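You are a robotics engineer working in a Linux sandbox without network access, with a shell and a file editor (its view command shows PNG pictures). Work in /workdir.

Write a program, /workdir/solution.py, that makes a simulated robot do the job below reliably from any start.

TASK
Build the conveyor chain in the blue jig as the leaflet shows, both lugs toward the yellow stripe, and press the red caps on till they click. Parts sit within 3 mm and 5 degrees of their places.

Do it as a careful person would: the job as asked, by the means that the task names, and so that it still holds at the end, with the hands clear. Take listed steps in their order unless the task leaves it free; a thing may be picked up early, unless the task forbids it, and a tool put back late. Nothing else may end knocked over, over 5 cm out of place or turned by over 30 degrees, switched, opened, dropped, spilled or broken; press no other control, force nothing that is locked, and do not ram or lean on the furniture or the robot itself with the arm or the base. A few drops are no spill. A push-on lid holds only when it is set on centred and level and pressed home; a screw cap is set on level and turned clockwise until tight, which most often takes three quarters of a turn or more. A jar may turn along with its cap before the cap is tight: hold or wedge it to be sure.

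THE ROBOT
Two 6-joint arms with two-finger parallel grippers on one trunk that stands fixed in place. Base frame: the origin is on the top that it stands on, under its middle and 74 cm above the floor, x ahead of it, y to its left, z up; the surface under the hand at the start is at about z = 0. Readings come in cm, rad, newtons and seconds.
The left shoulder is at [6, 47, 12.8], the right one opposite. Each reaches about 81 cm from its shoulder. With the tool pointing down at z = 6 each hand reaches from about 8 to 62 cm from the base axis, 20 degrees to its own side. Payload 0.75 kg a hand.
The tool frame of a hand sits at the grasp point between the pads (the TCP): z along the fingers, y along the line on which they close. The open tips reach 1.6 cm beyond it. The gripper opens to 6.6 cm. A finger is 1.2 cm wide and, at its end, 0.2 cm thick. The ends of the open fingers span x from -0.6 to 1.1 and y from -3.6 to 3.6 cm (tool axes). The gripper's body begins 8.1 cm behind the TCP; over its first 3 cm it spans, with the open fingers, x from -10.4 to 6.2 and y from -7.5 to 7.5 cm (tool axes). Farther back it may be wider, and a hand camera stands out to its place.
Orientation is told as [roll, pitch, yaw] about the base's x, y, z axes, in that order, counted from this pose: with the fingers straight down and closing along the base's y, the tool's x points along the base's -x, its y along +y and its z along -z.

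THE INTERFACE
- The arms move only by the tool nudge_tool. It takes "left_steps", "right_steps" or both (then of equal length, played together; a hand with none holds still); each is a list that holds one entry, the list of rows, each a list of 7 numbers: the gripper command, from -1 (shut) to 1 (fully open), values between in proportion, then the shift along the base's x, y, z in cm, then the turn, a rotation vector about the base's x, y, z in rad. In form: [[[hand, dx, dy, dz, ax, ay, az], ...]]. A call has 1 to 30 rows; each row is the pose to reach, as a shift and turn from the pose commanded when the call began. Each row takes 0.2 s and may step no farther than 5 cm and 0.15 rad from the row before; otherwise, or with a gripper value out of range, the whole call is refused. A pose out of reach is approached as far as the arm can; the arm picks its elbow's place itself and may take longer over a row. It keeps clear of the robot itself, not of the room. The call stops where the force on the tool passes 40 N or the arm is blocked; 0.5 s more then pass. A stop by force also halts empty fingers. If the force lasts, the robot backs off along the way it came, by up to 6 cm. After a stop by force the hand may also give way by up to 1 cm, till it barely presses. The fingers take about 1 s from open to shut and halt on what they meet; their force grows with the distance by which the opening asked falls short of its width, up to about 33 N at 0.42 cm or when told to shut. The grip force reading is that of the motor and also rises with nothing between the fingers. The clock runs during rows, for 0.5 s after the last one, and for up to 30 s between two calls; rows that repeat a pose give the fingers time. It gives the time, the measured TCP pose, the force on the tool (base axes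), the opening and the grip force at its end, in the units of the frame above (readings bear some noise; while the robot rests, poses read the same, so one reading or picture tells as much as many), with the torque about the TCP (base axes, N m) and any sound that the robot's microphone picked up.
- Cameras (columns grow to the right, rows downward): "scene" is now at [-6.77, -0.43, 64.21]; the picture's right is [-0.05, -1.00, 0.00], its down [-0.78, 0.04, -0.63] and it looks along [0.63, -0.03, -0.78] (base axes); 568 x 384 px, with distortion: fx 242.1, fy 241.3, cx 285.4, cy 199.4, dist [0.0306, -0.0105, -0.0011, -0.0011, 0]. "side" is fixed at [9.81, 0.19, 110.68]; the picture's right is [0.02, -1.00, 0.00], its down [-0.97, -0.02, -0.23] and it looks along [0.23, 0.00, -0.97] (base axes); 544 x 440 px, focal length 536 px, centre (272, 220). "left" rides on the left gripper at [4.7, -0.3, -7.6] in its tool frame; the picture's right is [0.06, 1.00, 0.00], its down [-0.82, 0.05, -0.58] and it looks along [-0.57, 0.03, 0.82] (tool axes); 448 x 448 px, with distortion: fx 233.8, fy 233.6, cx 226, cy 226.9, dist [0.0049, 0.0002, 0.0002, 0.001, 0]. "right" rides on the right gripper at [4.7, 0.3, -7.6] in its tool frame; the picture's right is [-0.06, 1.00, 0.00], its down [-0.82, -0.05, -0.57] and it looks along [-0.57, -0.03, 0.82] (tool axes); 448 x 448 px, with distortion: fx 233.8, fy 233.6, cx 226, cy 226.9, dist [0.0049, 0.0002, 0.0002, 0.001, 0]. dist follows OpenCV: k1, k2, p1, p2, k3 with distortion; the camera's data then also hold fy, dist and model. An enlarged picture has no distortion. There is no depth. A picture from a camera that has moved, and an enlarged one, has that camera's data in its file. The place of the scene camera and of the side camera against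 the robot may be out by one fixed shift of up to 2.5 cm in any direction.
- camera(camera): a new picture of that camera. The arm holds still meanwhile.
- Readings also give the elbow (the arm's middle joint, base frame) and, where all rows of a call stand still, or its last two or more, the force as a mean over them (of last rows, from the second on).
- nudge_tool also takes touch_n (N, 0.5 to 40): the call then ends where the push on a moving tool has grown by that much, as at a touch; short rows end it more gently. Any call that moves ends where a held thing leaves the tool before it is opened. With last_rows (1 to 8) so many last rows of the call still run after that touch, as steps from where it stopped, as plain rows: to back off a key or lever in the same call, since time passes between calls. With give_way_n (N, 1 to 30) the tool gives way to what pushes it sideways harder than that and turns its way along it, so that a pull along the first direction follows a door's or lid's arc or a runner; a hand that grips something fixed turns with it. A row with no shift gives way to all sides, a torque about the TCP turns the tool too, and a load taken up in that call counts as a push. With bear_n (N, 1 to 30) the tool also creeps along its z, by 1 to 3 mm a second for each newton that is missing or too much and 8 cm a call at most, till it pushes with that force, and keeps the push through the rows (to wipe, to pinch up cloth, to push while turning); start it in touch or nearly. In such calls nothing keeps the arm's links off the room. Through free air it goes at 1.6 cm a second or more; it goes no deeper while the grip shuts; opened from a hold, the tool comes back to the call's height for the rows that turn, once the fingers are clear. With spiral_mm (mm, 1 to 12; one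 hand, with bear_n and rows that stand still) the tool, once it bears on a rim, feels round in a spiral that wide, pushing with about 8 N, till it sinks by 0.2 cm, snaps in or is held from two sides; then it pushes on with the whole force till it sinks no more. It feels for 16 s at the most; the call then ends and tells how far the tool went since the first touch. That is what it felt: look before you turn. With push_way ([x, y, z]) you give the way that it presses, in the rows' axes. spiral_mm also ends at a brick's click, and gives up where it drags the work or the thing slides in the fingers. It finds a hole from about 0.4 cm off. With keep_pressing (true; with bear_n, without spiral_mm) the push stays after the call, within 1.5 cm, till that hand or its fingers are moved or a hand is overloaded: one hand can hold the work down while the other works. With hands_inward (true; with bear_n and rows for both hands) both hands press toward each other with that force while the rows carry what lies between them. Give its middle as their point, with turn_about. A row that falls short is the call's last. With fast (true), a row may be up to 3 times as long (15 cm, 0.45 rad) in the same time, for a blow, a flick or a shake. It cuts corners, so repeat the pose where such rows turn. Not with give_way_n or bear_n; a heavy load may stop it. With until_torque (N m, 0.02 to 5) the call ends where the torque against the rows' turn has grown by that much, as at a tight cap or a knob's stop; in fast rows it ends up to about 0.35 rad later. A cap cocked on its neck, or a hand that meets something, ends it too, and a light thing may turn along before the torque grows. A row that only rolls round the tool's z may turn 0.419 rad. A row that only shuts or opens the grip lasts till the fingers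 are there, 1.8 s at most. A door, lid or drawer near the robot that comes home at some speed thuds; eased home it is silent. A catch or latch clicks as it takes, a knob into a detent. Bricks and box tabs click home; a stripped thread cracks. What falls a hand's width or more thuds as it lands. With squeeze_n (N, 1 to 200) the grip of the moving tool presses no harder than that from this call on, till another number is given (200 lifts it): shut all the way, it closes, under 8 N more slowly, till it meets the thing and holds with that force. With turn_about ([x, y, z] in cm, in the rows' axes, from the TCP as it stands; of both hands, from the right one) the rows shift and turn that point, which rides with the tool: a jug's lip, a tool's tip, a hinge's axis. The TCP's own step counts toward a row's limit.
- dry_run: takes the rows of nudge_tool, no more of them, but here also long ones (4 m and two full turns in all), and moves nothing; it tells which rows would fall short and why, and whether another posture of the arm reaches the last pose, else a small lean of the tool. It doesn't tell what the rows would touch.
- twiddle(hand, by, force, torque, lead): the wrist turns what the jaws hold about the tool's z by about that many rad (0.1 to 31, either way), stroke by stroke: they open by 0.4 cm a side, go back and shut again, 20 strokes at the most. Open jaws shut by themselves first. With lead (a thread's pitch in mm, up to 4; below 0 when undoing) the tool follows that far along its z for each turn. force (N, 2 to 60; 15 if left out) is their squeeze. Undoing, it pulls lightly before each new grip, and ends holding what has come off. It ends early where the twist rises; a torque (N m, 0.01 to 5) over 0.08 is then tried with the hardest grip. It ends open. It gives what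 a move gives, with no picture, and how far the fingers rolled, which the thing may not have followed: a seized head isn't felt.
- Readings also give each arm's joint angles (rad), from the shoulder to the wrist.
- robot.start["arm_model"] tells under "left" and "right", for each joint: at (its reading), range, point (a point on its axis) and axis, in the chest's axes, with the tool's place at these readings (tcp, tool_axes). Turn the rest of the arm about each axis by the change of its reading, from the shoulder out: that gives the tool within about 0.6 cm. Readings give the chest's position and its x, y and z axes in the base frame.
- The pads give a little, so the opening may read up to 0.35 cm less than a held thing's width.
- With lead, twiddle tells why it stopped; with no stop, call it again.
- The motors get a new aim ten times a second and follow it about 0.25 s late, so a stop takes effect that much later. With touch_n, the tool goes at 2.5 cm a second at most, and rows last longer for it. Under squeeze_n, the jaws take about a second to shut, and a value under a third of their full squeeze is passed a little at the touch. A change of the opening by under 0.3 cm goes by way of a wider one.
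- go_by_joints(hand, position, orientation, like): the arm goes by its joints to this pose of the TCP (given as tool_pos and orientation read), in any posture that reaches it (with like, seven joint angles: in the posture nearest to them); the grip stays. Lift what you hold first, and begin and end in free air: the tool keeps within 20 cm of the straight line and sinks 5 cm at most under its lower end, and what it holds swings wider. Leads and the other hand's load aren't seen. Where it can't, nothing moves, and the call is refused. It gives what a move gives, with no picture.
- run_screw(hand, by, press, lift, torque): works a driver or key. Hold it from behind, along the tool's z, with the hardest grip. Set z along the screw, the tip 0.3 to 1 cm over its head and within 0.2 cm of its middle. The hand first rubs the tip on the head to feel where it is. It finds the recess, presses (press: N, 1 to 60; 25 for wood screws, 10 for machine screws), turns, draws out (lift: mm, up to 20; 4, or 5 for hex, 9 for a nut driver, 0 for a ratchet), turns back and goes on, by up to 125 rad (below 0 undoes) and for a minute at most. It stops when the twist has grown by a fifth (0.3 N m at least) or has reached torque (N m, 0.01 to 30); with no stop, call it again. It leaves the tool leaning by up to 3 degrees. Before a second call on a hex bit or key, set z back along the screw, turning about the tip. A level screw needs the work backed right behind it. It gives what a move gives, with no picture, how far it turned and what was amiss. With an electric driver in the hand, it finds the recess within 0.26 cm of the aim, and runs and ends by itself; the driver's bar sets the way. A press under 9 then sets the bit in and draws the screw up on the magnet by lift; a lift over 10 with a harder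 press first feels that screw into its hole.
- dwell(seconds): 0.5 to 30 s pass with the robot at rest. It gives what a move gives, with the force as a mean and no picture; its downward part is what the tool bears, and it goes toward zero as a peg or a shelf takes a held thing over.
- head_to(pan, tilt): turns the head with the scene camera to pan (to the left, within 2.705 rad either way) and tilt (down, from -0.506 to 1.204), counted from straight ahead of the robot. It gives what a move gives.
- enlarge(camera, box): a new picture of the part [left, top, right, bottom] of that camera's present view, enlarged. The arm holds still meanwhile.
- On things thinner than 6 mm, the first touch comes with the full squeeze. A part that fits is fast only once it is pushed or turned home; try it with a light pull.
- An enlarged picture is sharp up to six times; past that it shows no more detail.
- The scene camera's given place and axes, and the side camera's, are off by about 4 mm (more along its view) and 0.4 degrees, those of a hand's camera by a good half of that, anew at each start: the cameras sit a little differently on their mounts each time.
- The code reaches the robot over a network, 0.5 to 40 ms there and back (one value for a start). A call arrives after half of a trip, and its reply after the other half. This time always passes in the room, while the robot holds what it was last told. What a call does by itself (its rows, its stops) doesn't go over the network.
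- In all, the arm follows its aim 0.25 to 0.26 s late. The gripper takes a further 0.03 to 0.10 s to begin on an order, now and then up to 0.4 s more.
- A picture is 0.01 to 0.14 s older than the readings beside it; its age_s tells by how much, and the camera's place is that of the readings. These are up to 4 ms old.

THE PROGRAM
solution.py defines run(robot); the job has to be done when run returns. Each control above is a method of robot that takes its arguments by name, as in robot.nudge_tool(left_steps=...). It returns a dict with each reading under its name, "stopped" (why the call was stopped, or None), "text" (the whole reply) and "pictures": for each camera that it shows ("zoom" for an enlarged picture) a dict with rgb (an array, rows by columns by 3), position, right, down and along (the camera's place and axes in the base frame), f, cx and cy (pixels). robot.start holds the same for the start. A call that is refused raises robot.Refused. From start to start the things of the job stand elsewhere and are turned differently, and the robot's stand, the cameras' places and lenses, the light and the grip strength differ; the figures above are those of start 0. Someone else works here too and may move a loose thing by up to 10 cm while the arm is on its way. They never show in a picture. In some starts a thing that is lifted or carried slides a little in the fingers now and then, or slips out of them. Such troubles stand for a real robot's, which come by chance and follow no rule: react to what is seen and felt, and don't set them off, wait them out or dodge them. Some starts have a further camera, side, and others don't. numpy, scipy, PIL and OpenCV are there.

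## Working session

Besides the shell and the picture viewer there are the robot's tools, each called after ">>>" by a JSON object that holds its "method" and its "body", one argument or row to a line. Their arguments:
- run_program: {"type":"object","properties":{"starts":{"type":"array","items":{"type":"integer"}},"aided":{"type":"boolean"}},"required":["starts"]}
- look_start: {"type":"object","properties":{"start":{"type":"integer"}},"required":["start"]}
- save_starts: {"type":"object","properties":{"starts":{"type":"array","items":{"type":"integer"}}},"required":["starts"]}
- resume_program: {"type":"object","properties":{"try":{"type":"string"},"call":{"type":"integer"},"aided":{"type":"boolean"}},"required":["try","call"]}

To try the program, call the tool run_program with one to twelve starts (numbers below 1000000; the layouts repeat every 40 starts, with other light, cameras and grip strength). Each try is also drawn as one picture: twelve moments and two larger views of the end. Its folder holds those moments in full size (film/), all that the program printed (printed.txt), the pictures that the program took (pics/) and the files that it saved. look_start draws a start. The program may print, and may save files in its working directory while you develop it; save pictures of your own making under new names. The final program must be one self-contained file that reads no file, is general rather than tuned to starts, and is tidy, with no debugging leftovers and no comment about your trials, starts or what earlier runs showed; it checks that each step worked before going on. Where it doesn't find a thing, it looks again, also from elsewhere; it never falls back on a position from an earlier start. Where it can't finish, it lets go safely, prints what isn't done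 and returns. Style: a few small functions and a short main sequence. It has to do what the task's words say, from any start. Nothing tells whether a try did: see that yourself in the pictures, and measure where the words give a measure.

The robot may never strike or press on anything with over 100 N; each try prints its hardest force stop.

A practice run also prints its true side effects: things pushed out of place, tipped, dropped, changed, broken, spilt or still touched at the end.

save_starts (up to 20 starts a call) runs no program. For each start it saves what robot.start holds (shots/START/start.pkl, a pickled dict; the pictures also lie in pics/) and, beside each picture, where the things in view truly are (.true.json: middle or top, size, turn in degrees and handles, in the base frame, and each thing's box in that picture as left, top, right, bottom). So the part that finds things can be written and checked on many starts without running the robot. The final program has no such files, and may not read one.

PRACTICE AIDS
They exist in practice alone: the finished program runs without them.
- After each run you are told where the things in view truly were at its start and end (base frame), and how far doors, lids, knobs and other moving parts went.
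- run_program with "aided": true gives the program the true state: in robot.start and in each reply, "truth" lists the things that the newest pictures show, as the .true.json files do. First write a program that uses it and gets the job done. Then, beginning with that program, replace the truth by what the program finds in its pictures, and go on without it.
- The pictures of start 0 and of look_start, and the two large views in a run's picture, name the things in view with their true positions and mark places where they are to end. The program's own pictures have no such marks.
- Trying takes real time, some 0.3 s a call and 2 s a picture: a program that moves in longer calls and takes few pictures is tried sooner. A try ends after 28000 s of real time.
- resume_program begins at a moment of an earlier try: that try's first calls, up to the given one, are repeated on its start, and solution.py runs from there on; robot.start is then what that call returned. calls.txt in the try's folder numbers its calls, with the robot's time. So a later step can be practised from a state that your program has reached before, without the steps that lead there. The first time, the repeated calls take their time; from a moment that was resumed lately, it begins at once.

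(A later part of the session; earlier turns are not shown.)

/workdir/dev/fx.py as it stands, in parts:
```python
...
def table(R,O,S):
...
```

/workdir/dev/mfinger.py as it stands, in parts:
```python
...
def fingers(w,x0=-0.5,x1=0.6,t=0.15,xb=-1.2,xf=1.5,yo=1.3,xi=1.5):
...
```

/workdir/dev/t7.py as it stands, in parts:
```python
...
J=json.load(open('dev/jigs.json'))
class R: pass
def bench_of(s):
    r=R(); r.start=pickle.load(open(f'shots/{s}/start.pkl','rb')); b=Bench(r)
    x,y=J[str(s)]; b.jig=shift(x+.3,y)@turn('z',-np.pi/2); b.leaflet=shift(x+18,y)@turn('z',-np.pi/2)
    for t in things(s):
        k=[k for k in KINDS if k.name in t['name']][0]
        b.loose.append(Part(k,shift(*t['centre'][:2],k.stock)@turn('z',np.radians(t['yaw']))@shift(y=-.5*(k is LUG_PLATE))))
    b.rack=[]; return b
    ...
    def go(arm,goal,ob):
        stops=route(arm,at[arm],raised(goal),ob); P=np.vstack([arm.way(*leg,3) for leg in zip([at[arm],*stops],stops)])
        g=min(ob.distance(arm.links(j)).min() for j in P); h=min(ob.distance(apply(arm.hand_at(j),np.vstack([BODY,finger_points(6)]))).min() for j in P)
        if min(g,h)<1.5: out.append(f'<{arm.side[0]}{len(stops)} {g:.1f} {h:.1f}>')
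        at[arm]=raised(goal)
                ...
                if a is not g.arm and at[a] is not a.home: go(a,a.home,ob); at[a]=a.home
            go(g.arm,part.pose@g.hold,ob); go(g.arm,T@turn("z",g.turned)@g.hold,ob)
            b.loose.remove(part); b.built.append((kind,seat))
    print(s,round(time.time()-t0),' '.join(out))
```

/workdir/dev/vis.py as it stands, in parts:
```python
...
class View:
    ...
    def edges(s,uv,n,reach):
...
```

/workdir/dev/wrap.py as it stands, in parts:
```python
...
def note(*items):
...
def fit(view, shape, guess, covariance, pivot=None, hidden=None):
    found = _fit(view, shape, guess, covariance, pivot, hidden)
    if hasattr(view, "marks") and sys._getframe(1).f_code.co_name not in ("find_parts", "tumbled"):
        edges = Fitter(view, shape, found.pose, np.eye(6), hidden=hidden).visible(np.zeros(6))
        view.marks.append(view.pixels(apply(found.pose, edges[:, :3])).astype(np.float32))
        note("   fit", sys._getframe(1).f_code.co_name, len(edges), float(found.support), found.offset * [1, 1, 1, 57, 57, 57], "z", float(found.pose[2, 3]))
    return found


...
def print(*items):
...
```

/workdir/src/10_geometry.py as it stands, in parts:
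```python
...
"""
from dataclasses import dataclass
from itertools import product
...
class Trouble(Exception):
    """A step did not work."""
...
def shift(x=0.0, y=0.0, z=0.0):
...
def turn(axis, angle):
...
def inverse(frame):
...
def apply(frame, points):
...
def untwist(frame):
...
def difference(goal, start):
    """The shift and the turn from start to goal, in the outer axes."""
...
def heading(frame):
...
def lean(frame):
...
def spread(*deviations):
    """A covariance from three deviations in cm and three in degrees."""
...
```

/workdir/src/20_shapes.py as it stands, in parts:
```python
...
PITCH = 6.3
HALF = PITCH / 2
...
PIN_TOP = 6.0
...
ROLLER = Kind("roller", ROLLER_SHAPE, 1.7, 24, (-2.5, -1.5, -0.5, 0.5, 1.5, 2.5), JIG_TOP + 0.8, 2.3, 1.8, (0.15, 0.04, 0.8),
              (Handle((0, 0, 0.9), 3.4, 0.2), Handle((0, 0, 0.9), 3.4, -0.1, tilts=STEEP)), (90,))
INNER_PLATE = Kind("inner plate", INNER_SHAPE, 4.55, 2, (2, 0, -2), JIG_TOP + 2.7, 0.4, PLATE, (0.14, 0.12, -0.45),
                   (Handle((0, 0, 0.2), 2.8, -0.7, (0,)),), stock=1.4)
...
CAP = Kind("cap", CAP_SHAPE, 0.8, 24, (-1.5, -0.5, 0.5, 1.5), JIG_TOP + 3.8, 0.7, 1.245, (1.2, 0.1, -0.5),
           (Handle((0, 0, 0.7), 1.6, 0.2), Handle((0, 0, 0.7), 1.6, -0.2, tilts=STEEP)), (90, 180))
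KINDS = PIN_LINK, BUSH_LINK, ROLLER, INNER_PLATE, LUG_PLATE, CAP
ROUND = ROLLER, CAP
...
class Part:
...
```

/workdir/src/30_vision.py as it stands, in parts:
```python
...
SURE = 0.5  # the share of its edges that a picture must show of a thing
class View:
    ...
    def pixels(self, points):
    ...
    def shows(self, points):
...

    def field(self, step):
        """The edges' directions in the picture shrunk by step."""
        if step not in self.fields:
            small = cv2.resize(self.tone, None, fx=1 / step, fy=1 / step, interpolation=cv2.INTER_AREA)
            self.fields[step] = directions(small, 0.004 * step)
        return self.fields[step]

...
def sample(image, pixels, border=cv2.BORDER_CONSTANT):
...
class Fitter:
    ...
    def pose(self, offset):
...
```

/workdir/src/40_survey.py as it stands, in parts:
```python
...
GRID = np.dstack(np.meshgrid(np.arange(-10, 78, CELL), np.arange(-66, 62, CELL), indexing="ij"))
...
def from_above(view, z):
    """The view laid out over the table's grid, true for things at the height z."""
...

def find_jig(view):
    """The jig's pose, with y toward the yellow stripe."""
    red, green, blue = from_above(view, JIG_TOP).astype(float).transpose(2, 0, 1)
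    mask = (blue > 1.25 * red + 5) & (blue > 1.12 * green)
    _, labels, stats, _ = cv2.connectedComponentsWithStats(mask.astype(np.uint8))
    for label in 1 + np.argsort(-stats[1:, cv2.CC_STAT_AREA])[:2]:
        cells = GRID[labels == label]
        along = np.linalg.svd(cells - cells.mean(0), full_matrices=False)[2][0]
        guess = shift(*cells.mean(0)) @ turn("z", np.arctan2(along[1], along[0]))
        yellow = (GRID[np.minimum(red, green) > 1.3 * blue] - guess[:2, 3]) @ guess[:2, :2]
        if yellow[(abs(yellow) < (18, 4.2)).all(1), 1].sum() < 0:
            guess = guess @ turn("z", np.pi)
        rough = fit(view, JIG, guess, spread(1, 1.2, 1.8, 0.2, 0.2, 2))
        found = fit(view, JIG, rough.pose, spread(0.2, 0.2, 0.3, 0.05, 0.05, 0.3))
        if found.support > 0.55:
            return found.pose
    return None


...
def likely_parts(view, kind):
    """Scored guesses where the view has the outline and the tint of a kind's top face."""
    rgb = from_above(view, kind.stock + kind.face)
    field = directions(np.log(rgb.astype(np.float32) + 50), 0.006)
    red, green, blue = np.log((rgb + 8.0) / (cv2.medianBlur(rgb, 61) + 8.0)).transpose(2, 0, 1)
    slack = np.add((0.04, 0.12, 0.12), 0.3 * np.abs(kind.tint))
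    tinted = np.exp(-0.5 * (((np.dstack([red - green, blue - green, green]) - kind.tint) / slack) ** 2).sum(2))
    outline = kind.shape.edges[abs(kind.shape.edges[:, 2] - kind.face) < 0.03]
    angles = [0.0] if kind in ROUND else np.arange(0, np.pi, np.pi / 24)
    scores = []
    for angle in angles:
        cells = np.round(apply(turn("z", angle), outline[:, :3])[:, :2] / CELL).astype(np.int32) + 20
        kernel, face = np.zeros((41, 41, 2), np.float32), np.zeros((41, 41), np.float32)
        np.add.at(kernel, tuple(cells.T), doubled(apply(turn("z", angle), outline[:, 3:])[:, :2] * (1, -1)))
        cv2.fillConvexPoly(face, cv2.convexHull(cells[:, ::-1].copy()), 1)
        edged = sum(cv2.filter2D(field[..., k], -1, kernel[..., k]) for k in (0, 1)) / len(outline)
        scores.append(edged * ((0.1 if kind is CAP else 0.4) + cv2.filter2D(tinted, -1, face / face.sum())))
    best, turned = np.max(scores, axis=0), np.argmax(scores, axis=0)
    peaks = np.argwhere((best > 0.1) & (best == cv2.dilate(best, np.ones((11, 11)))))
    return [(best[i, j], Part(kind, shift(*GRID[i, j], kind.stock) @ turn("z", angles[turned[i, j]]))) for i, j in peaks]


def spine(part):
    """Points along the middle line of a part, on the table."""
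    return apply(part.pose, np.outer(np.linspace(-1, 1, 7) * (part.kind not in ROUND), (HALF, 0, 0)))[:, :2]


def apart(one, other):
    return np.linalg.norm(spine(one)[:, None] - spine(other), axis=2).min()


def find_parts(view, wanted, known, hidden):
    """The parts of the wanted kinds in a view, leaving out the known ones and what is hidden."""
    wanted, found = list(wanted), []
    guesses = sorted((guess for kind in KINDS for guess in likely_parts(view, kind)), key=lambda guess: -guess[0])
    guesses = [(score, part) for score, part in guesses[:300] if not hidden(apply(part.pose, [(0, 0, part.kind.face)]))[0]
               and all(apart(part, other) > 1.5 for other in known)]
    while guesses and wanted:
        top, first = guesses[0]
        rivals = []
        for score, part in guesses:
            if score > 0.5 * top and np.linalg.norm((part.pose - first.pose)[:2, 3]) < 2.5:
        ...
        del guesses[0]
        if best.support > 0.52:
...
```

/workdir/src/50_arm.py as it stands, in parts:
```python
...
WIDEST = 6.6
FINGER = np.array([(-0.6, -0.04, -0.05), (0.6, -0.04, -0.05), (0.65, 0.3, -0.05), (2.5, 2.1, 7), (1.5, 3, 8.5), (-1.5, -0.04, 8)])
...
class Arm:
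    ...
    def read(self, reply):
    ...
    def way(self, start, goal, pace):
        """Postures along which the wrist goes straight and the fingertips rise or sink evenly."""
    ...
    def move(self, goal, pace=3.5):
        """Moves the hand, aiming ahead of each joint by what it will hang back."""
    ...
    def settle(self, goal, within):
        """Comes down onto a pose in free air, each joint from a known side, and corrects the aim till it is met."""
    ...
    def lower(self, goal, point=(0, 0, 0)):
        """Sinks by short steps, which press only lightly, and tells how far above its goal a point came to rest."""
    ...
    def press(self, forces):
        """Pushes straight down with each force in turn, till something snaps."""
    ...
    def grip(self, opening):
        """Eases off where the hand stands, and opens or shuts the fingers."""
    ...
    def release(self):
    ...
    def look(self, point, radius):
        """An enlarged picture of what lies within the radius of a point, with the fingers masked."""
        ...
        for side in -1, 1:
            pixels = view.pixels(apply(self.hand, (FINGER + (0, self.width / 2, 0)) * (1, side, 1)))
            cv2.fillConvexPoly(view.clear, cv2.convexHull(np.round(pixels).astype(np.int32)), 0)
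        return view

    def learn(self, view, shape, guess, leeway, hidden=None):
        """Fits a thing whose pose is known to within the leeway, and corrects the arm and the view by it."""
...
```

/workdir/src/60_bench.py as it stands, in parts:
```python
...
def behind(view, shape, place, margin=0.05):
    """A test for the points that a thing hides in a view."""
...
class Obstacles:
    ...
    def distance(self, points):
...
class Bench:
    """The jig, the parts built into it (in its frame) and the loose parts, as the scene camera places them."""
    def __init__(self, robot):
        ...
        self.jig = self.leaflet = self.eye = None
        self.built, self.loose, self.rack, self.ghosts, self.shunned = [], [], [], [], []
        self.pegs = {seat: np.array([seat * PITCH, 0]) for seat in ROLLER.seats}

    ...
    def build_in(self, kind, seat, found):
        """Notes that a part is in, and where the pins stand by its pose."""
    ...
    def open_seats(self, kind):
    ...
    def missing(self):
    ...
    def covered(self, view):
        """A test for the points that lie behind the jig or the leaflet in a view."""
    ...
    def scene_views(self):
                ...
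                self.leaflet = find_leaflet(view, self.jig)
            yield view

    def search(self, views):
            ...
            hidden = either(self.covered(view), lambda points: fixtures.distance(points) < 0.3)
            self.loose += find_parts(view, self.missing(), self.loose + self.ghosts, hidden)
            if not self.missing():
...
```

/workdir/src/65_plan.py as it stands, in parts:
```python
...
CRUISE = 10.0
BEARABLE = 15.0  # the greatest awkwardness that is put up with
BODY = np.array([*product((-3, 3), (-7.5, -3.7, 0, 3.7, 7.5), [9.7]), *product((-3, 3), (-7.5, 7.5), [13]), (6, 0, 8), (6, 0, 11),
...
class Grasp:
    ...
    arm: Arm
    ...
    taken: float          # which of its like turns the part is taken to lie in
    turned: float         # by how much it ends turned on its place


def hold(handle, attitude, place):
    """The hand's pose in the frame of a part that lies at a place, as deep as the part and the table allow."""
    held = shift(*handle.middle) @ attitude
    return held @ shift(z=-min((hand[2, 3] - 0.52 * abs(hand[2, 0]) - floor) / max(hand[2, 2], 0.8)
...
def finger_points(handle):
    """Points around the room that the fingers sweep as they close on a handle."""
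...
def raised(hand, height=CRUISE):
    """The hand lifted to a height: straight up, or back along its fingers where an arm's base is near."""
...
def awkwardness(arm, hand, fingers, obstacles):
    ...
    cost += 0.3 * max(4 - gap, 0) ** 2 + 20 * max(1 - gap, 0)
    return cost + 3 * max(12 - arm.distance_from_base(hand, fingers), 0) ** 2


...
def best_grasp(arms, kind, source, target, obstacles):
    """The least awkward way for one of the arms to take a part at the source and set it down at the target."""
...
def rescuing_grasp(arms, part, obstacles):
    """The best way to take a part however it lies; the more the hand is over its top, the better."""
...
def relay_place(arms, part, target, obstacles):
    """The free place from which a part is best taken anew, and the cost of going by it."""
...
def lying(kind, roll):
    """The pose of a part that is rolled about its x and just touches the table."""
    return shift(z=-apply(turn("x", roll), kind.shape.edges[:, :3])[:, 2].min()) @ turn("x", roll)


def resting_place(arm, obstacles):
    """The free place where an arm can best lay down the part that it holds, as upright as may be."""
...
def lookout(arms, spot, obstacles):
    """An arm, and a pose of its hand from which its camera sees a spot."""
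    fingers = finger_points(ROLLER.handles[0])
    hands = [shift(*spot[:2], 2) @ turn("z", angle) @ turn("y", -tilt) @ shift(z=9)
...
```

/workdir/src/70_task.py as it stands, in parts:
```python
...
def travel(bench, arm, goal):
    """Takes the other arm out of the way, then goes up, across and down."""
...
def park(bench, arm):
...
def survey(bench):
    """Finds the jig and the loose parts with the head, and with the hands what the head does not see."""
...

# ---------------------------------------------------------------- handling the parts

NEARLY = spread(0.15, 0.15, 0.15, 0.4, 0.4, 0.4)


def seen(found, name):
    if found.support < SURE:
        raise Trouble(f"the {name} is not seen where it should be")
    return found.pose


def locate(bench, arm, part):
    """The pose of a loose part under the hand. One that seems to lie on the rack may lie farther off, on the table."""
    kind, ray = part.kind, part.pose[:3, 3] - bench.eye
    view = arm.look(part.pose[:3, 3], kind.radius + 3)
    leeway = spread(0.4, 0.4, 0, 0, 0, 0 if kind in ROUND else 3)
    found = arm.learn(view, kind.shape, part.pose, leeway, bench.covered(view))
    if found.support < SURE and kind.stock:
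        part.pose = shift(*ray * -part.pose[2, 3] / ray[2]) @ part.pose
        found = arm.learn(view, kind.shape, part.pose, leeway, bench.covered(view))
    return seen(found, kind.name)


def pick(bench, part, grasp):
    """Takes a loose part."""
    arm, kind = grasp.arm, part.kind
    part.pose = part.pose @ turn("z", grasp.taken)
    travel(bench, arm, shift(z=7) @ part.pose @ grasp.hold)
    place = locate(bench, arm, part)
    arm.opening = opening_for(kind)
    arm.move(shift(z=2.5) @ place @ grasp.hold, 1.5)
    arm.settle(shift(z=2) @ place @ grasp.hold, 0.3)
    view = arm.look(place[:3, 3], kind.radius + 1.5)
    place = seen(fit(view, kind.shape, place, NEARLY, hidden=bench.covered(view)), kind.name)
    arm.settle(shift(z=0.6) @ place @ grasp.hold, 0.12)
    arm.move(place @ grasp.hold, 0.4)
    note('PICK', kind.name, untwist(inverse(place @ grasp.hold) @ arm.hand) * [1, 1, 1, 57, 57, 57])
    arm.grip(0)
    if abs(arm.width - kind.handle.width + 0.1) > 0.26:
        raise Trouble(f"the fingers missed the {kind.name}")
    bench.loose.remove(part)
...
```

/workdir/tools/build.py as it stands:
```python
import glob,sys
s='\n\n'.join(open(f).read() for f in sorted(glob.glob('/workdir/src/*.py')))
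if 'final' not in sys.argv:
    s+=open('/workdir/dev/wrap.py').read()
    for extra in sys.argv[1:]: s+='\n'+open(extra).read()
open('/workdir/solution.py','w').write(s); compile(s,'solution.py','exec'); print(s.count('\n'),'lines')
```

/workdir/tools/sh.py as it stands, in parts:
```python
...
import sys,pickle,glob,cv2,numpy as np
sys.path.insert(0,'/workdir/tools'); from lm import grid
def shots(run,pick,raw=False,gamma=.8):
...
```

```bash
cd /workdir && python - <<'E'
import sys; sys.path.insert(0,'/workdir/tools'); from sub import sub
f='src/65_plan.py'
sub(f,"3 * max(12 - arm","4 * max(12.5 - arm")
sub(f,'''    turned: float         # by how much it ends turned on its place
''','''    turned: float         # by how much it ends turned on its place

    def hand(self, place, back=0.0):
        """The hand's pose on the part at a place, drawn back along the fingers."""
        return place @ hold(self.handle, self.attitude, place) @ shift(z=back)
''')
sub(f,'''    """The pose of a part that is rolled about its x and just touches the table."""
    return shift(z=-apply(turn("x", roll), kind.shape.edges[:, :3])[:, 2].min()) @ turn("x", roll)
''','''    """The pose of a part that is rolled about its x and just touches the table, with its middle over the origin."""
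    points = apply(turn("x", roll), kind.shape.edges[:, :3])
    return shift(y=-points[:, 1].mean(), z=0.05 - points[:, 2].min()) @ turn("x", roll)
''')
f='src/30_vision.py'
sub(f,'''    def field(self, step):
''','''    def mask(self, points):
        """Leaves out the part of the picture that the points span."""
        cv2.fillConvexPoly(self.clear, cv2.convexHull(np.round(self.pixels(points)).astype(np.int32)), 0)

    def field(self, step):
''')
sub('src/50_arm.py','''            pixels = view.pixels(apply(self.hand, (FINGER + (0, self.width / 2, 0)) * (1, side, 1)))
            cv2.fillConvexPoly(view.clear, cv2.convexHull(np.round(pixels).astype(np.int32)), 0)
''','''            view.mask(apply(self.hand, (FINGER + (0, self.width / 2, 0)) * (1, side, 1)))
''')
f='src/40_survey.py'
sub(f,'''def find_jig(view):
''','''def contrast(rgb):
    """The log ratios of each cell's colours against its surroundings."""
    return np.log((rgb + 8.0) / (cv2.medianBlur(rgb, 61) + 8.0))


def peaks(scores, least, span):
    """The cells whose scores top all others in a square around them, the best first."""
    cells = np.argwhere((scores > least) & (scores == cv2.dilate(scores, np.ones((span, span)))))
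    return sorted(map(tuple, cells), key=lambda cell: -scores[cell])


def find_jig(view):
''')
sub(f,"np.log((rgb + 8.0) / (cv2.medianBlur(rgb, 61) + 8.0)).transpose","contrast(rgb).transpose")
sub(f,'''    peaks = np.argwhere((best > 0.1) & (best == cv2.dilate(best, np.ones((11, 11)))))
    return [(best[i, j], Part(kind, shift(*GRID[i, j], kind.stock) @ turn("z", angles[turned[i, j]]))) for i, j in peaks]
''','''    return [(best[cell], Part(kind, shift(*GRID[cell], kind.stock) @ turn("z", angles[turned[cell]]))) for cell in peaks(best, 0.1, 11)]
''')
sub(f,'''    """Points along the middle line of a part, on the table."""
    return apply(part.pose, np.outer(np.linspace(-1, 1, 7) * (part.kind not in ROUND), (HALF, 0, 0)))[:, :2]
''','''    """Points along the middle line of a part's top face."""
    return apply(part.pose, [(x * (part.kind not in ROUND), 0, part.kind.face) for x in np.linspace(-HALF, HALF, 7)])
''')
sub(f,"np.linalg.norm(spine(one)[:, None] - spine(other), axis=2)","np.linalg.norm(spine(one)[:, None, :2] - spine(other)[:, :2], axis=2)")
sub(f,'''guesses[:300] if not hidden(apply(part.pose, [(0, 0, part.kind.face)]))[0]
               and all(apart(part, other) > 1.5 for other in known)]
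''','''guesses[:300] if (view.shows(spine(part)) & ~hidden(spine(part))).mean() > 0.5
               and all(apart(part, other) > 1.5 for other in known)]
''')
s=open(f).read()
s+='''

def find_changes(first, latest, known):
    """The spots where the latest view shows something that the first did not, other than the known parts."""
    before, now = (contrast(from_above(view, 1)) for view in (first, latest))
    for part in known:
        latest.mask(apply(part.pose, part.kind.shape.edges[:, :3]))
    open_ground = cv2.erode(sample(latest.clear, latest.pixels(np.insert(GRID, 2, 1, axis=2))), np.ones((5, 5)))
    news = np.clip(np.linalg.norm([now, now - before], axis=3).min(0), 0, 0.5) * open_ground
    return [GRID[cell] for cell in peaks(cv2.GaussianBlur(news, (0, 0), 7), 0.08, 33)]


def find_lying(view, kind, places, hidden, taken):
    """The best fit of a part that lies in any way near one of the places, but not where the room is taken."""
    def best(guesses, leeway):
        fits = [fit(view, kind.shape, guess, leeway, pose(guess[:3, 3]), hidden) for guess in guesses]
        return sorted((found for found in fits if taken(apply(found.pose, kind.shape.edges[:, :3])).mean() < 0.6),
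                      key=lambda found: -found.support)

    ways = [turn("z", angle) @ lying(kind, roll) for angle, roll in product(np.arange(12) * np.pi / 6, np.radians((0, *kind.rolls)))]
    rough = best([place @ way for place, way in product(places, ways)], spread(1.2, 1.2, 0.4, 6, 6, 10))
    return best([found.pose for found in rough[:8]], spread(0.3, 0.3, 0.3, 4, 4, 4))[:1]
'''
open(f,'w').write(s)
f='src/60_bench.py'
sub(f,'''        self.built, self.loose, self.rack, self.ghosts, self.shunned = [], [], [], [], []
''','''        self.built, self.tried, self.loose, self.rack, self.overviews = [], [], [], [], []
        self.doubted = []  # parts that may not be what or where they seem
        self.shunned = []  # poses of the hand that led to trouble
''')
sub(f,'''            yield view
''','''            if not pan or not self.overviews:
                self.overviews[1:] = [view]
            yield view
''')
sub(f,"self.loose + self.ghosts","self.loose + self.doubted")
s=open(f).read()
s+='''
    def suspect_spots(self):
        """Where a lost part may be: where one was doubted, and where something new is on the table."""
        known = self.loose + self.doubted + [Part(kind, self.jig @ self.seat(kind, seat)) for kind, seat in self.built]
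        return [part.pose[:2, 3] for part in self.doubted[::-1]] + find_changes(self.overviews[0], self.overviews[-1], known)[:6]

    def identify(self, view, kind, spot):
        """Notes the part if a close view shows it near a spot: on the table, leaning on the jig or on top of it."""
        obstacles, ray = self.obstacles(), (self.eye - (*spot, 1)) / (self.eye[2] - 1)
        levels = [(0, 0)]
        if (abs(apply(inverse(self.jig), (*spot, 0))) < (25, 8, 1)).all():
            levels += [(1, -0.35), (1, 0.35), (1.9, 0), (3, -0.5), (3, 0.5), (4.4, 0)]
        places = [pose((*spot, 0) + z * ray) @ turn("y", slope) for z, slope in levels]
        for found in find_lying(view, kind, places, self.covered(view), lambda points: obstacles.distance(points) < 0.05):
            if found.support > SURE:
                self.loose.append(Part(kind, found.pose, flat=False))
'''
open(f,'w').write(s)

f='src/70_task.py'
s=open(f).read()
s=s[:s.index("# ---------------------------------------------------------------- handling")]+'''# ---------------------------------------------------------------- handling the parts

NEARLY = spread(0.12, 0.12, 0.12, 0.25, 0.25, 0.3)
ROUGHLY = spread(0.4, 0.4, 0.4, 4, 4, 4)


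def seen(found, name):
    if found.support < SURE:
        raise Trouble(f"the {name} is not seen where it should be")
    return found.pose


def locate(bench, arm, part):
    """The pose of a loose part under the hand. One that seems to lie on the rack may lie farther off, on the table."""
    kind, ray = part.kind, part.pose[:3, 3] - bench.eye
    view = arm.look(part.pose[:3, 3], kind.radius + 3)
    leeway = spread(0.4, 0.4, 0, 0, 0, 0 if kind in ROUND else 3) if part.flat else ROUGHLY
    found = arm.learn(view, kind.shape, part.pose, leeway, bench.covered(view))
    if found.support < SURE and kind.stock:
        found = arm.learn(view, kind.shape, shift(*ray * -part.pose[2, 3] / ray[2]) @ part.pose, leeway, bench.covered(view))
    if found.support < SURE:
        bench.doubted.append(part)
    return seen(found, kind.name)


def pick(bench, part, grasp):
    """Takes a loose part."""
    arm, kind = grasp.arm, part.kind
    part.pose = part.pose @ turn("z", grasp.taken)
    travel(bench, arm, grasp.hand(part.pose, 7))
    place = locate(bench, arm, part)
    arm.handle, arm.opening = grasp.handle, grasp.handle.opening
    arm.move(grasp.hand(place, 2.5), 1.5)
    arm.settle(grasp.hand(place, 2), 0.3)
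    view = arm.look(place[:3, 3], kind.radius + 1.5)
    place = seen(fit(view, kind.shape, place, NEARLY, hidden=bench.covered(view)), kind.name)
    arm.settle(grasp.hand(place, 0.6), 0.12)
    arm.move(grasp.hand(place), 0.4)
    note('PICK', kind.name, untwist(inverse(grasp.hand(place)) @ arm.hand) * [1, 1, 1, 57, 57, 57])
    arm.grip(0)
    if abs(arm.width - grasp.handle.width + 0.1) > 0.26:
        raise Trouble(f"the fingers missed the {kind.name}")
    bench.loose.remove(part)
    held = inverse(arm.hand) @ place
    arm.load = Part(kind, shift(y=-apply(held, grasp.handle.middle)[1]) @ held)


def see_load(arm, view):
    """Finds how the held part lies in the fingers now; it may have slid."""
    load = arm.load
    fits = [fit(view, load.kind.shape, arm.hand @ load.pose, leeway, arm.hand)
            for leeway in (spread(0.15, 0.08, 0.15, 1, 2, 1.5), spread(0.5, 0.08, 0.6, 1.5, 8, 4))]
    load.pose = inverse(arm.hand) @ seen(fits[int(fits[1].support > fits[0].support + 0.05)], f"held {load.kind.name}")
    note('HELD', untwist(load.pose) * [1, 1, 1, 57, 57, 57])


def put_down(bench, arm, place):
    """Lays the held part on the table. One that is let go askew has to be found anew."""
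    load, goal = arm.load, place @ inverse(arm.load.pose)
    travel(bench, arm, shift(z=6) @ goal)
    arm.move(shift(z=2) @ goal, 1.5)
    arm.lower(shift(z=-0.5) @ goal)
    bench.loose.append(Part(load.kind, place))
    bench.stale |= lean(place) > 0.1
    arm.release()


def align(bench, arm, place):
    """Brings the held part right above its place in the jig's frame, and returns the jig's pose as the hand sees it."""
    chain, load, jig = bench.chain(), arm.load, None
    for _ in range(5):
        view = arm.look(apply(arm.hand, load.pose[:3, 3] + (0.7, 0, 0)), 6.5)
        see_load(arm, arm.look(arm.hand[:3, 3], 2.5) if load.kind is CAP else view)
        hidden = behind(view, load.kind.shape, arm.hand @ load.pose)
        jig = seen(arm.learn(view, chain, bench.jig, 0, hidden) if jig is None else fit(view, chain, jig, NEARLY, jig @ place, hidden), "jig")
        hover = jig @ shift(z=load.kind.depth + 0.4) @ place
        miss = difference(hover, arm.hand @ load.pose)
        note('ALIGN', miss * [1, 1, 1, 57, 57, 57])
        miss = np.linalg.norm(miss * (1, 1, 0.3, 2, 2, HALF))
        if load.kind in (ROLLER, INNER_PLATE) and (arm.hand @ load.pose)[2, 3] > PIN_TOP:
            arm.settle(raised(hover, PIN_TOP + 0.4) @ inverse(load.pose), 0.2)
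        if miss > 0.08:
            arm.settle(hover @ inverse(load.pose), 0.07)
        if miss < 0.2:
            return jig
    raise Trouble(f"the {load.kind.name} does not come to rest above its place")


def inspect(bench, arm, kind, place, jig):
    """The jig's pose, and in its frame the pose of the part that should be at a place."""
    chain, view = bench.chain(), arm.look((jig @ place)[:3, 3], 7)
    jig = seen(fit(view, chain, jig, NEARLY, jig @ place, behind(view, kind.shape, jig @ place)), "jig")
    hidden = behind(view, chain, jig, -0.03)
    found = fit(view, kind.shape, jig @ place, spread(0.1, 0.1, 0.2, 1.5, 1.5, 1), hidden=hidden)
    stuck = fit(view, kind.shape, jig @ shift(z=kind.depth / 3) @ place, spread(0.2, 0.2, kind.depth / 3, 3, 6, 2), hidden=hidden)
    found = stuck if stuck.support > found.support + 0.08 else found
    note('SEATED', kind.name, place[0, 3] / PITCH, difference(inverse(jig) @ found.pose, place) * [1, 1, 1, 57, 57, 57], found.support)
    return jig, inverse(jig) @ seen(found, kind.name)


def tap(arm, top):
    """Presses a cap home with the shut fingertips."""
    goal = pose(top, arm.hand[:3, :3])
    arm.grip(0)
    arm.settle(shift(z=0.5) @ goal, 0.1)
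    arm.lower(goal)
    arm.press((10, 16, 22, 27, 32))
    arm.grip(0)
    arm.move(shift(z=2) @ arm.hand, 0.8)
    arm.grip(3)


def confirm(bench, arm, kind, seat, jig):
    """Checks that a part sits in its place, a cap pressed home. One that does not is a loose part again."""
    place = bench.seat(kind, seat)
    jig, found = inspect(bench, arm, kind, place, jig)
    if kind is CAP and "snap" not in arm.heard:
        tap(arm, apply(jig @ found, (0, 0, 1.45)))
        jig, found = inspect(bench, arm, kind, place, jig)
    if "snap" in arm.heard or abs(spine(Part(kind, found)) - spine(Part(kind, place))).max() < 0.25:
        bench.build_in(kind, seat, found)
    else:
        bench.loose.append(Part(kind, bench.jig @ found, flat=False))


def insert(bench, arm, seat, turned):
    """Sets the held part into its place. At the last try it is let go as soon as it is on its guides."""
    load, kind = arm.load, arm.load.kind
    place = bench.seat(kind, seat) @ turn("z", turned)
    bench.tried.append((kind, seat))
    arm.heard.discard("snap")
    travel(bench, arm, bench.jig @ raised(place, 8) @ inverse(load.pose))
    for limit in 1, 1, 1, 3:
        jig = align(bench, arm, place)
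        height = arm.lower(jig @ place @ inverse(load.pose), load.pose[:3, 3])
        note('REST', kind.name, difference(inverse(jig) @ arm.hand @ load.pose, place) * [1, 1, 1, 57, 57, 57])
        if height < min(limit, 0.8 * kind.depth - 0.07):
            break
        arm.move(shift(z=kind.depth - height + 1) @ arm.hand, 0.5)
    else:
        raise Trouble(f"the {kind.name} does not go in")
    if kind is CAP:
        arm.press((10, 15, 20, 24))
    arm.release()
    confirm(bench, arm, kind, seat, jig)


def choose_part(bench, kind, seat):
    """The loose part for a seat: one that lies on the jig, or else the one in the like order along it."""
    parts = sorted((part for part in bench.loose if part.kind is kind), key=lambda part: (inverse(bench.jig) @ part.pose)[0, 3])
    if not parts:
        raise Trouble(f"no further {kind.name} is found")
    strays = [part for part in parts if not part.flat]
    return (strays or parts[:1 + sum(other < seat for other in bench.open_seats(kind))])[-1]


def advance(bench, kind, seat):
    """Takes a part one step toward its seat: into the jig, or to where a hand can take it there."""
    part, target = choose_part(bench, kind, seat), bench.jig @ bench.seat(kind, seat)
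    obstacles = bench.obstacles(part)
    grasp = best_grasp(bench.arms, kind, part.pose, target, obstacles)
    cost, place = relay_place(bench.arms, part, target, obstacles) if grasp.cost > 3 else (np.inf, None)
    note('PART', kind.name, seat, part.pose[:3, 3], grasp.arm.side, grasp.cost, np.degrees([np.arcsin(grasp.attitude[2, 0]), heading(grasp.attitude), grasp.turned]), cost)
    if min(cost, grasp.cost) > BEARABLE:
        grasp = rescuing_grasp(bench.arms, part, obstacles)
        note('RESCUE', grasp.cost, grasp.arm.side, untwist(part.pose), untwist(grasp.attitude))
        if grasp.cost > BEARABLE:
            raise Trouble(f"the {kind.name} is out of reach")
        pick(bench, part, grasp)
        put_down(bench, grasp.arm, resting_place(grasp.arm, obstacles))
    elif cost + 1 < grasp.cost:
        grasp = best_grasp(bench.arms, kind, part.pose, place, obstacles)
        pick(bench, part, grasp)
        put_down(bench, grasp.arm, place @ turn("z", grasp.turned))
    else:
        pick(bench, part, grasp)
        insert(bench, grasp.arm, seat, grasp.turned)


# ---------------------------------------------------------------- recovering from trouble

def clear_hands(bench):
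    """Lays down what the hands hold and takes them out of the way."""
    for arm in sorted(bench.arms * 3, key=lambda arm: arm.hand[2, 3]):
        try:
            if arm.load:
                put_down(bench, arm, resting_place(arm, bench.obstacles()))
            if arm.opening == 0:
                arm.grip(min(arm.width + 1.2, WIDEST))
            park(bench, arm)
        except (Trouble, bench.robot.Refused) as trouble:
            print(f"While clearing the hands, {trouble}.")


def revisit(bench, kind, seat):
    """Looks whether a lost part has got into its place."""
    place = bench.jig @ bench.seat(kind, seat)
    grasp = best_grasp(bench.arms, kind, place, place, bench.obstacles())
    arm = grasp.arm
    arm.opening = grasp.handle.opening
    arm.heard.discard("snap")
    travel(bench, arm, raised(grasp.hand(place @ turn("z", grasp.taken)), 8.5))
    view = arm.look(place[:3, 3], 8)
    jig = arm.learn(view, bench.chain(), bench.jig, 0, behind(view, kind.shape, place))
    with suppress(Trouble):
        confirm(bench, arm, kind, seat, seen(jig, "jig"))


def seek(bench, kind):
    """Looks closely for a lost part: in the places tried for it, then at suspect spots."""
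    for seat in bench.open_seats(kind):
        if (kind, seat) in bench.tried and kind in bench.missing():
            revisit(bench, kind, seat)
    for spot in bench.suspect_spots():
        cost, arm, hand = lookout(bench.arms, spot, bench.obstacles())
        note('SPOT', spot, cost)
        if cost < BEARABLE and kind in bench.missing():
            arm.opening = WIDEST
            travel(bench, arm, hand)
            bench.identify(arm.look((*spot, 1), 9), kind, spot)


def take_stock(bench, kind):
    """Finds all loose parts anew. One of the kind that turns up in a new place may have fallen over."""
    clear_hands(bench)
    before = bench.loose if bench.overviews else None
    survey(bench)
    for part in bench.loose[:]:
        if part.kind is kind and before is not None and all(np.linalg.norm((part.pose - old.pose)[:2, 3]) > 1 or lean(old.pose) > 0.1 for old in before):
            bench.loose.remove(part)
            bench.doubted.append(part)
    if kind in bench.missing():
        seek(bench, kind)
    bench.stale = False


def complete(bench, kind, seat):
    """Works on one seat till its part is in, and looks anew after each trouble."""
    bench.doubted = []
    for _ in range(10):
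        try:
            if bench.stale:
                take_stock(bench, kind)
            if seat in bench.open_seats(kind):
                advance(bench, kind, seat)
        except (Trouble, bench.robot.Refused) as trouble:
            print(f"Looking again, as {trouble}.")
            note('TROUBLE', trouble)
            bench.shunned.append(min((arm.hand for arm in bench.arms), key=lambda hand: hand[2, 3]))
            bench.stale = True
        if seat not in bench.open_seats(kind):
            return
    raise Trouble(f"a {kind.name} could not be put in")


def secure_caps(bench):
    """Goes over the caps again if one was heard to come off."""
    if any("pop" in arm.heard for arm in bench.arms):
        bench.built, bench.stale = [(kind, seat) for kind, seat in bench.built if kind is not CAP], True
        for seat in CAP.seats:
            complete(bench, CAP, seat)


def run(robot):
    bench = Bench(robot)
    try:
        for arm in bench.arms:
            arm.move(arm.home)
        for kind in KINDS:
            for seat in kind.seats:
                complete(bench, kind, seat)
        secure_caps(bench)
    except Trouble as trouble:
        undone = ", ".join(f"{len(bench.open_seats(kind))} x {kind.name}" for kind in KINDS if bench.open_seats(kind))
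        print(f"Not finished, as {trouble}. Still to put in: {undone}.")
    clear_hands(bench)
'''
open(f,'w').write(s)
sub('src/60_bench.py','''        self.doubted = []''','''        self.stale = True  # whether the loose parts have to be found anew
        self.doubted = []''')
sub('src/10_geometry.py',"from dataclasses","from contextlib import suppress\nfrom dataclasses")
sub('dev/wrap.py','("find_parts", "tumbled")','("find_parts", "best", "<listcomp>")' if 0 else '("find_parts", "best")')
f='dev/t7.py'
sub(f,"finger_points(6)","finger_points(ROLLER.handles[0])")
sub(f,"go(g.arm,part.pose@g.hold,ob); go(g.arm,T@turn(\"z\",g.turned)@g.hold,ob)","C.append(g.cost); go(g.arm,g.hand(part.pose@turn('z',g.taken),7),ob); go(g.arm,g.hand(T@turn('z',g.turned)),ob)")
sub(f,"out=[];","out=[]; C=[];")
sub(f,"' '.join(out))","' '.join(out),np.sort(C)[-3:])")
E
export OMP_NUM_THREADS=1 OPENBLAS_NUM_THREADS=1; (python dev/t7.py 0 1 2 3 4 5 6 7 8 9 > /tmp/a.txt 2>&1 & python dev/t7.py 10 11 12 13 14 15 16 17 18 19 > /tmp/b.txt 2>&1; wait); cat /tmp/a.txt /tmp/b.txt
```

```text
0 25 R R R [1.   1.81 2.56]
1 13 R [0.85 0.93 1.72]
2 11  [0.8  0.95 2.68]
3 15 R [0.51 1.31 1.34]
4 14 R [0.85 1.18 1.56]
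5 16 R [1.43 1.46 1.71]
6 20 R R [0.79 0.96 1.47]
7 15 R [0.27 0.82 1.99]
8 19 R R [0.76 1.09 1.28]
9 16 R [0.82 0.85 1.98]
10 14 R [1.02 1.8  2.65]
11 16 roller[37. -4.] 22.2/18.2 R [ 0.98  1.94 18.23]
12 11  [1.14 1.2  1.27]
13 22 R R <l1 3.6 0.8> [0.86 1.57 1.59]
14 26 R R R [0.59 0.95 1.37]
15 14 R [0.47 0.7  1.72]
16 22 R R [0.3  0.87 2.  ]
17 15 roller[ 55. -19.] 4.1/4.9 [0.7  1.58 4.14]
18 18 roller[ 18. -46.] 3.8/4.0 R [0.31 1.43 3.78]
19 14 R [0.46 0.63 0.89]
```

```bash
cd /workdir && python - <<'E'
import sys; sys.path.insert(0,'/workdir/tools'); from sub import sub
sub('src/65_plan.py',"BEARABLE = 15.0","BEARABLE = 25.0")
sub('dev/t7.py',"x,y=J[str(s)]; b.jig=shift(x+.3,y)","x,y=J[str(s)]; x=round((x-2.3)/5)*5+1.5; y=round((y+1)/5)*5-1; b.jig=shift(x,y)")
E
python dev/t7.py 11 13 17; python tools/build.py
```

```text
11 10  [1.47 1.73 2.73]
13 16 R <l1 3.6 0.8> [1.24 1.57 2.66]
17 15 roller[ 55. -19.] 3.3/4.1 [0.74 1.58 3.32]
1494 lines
```

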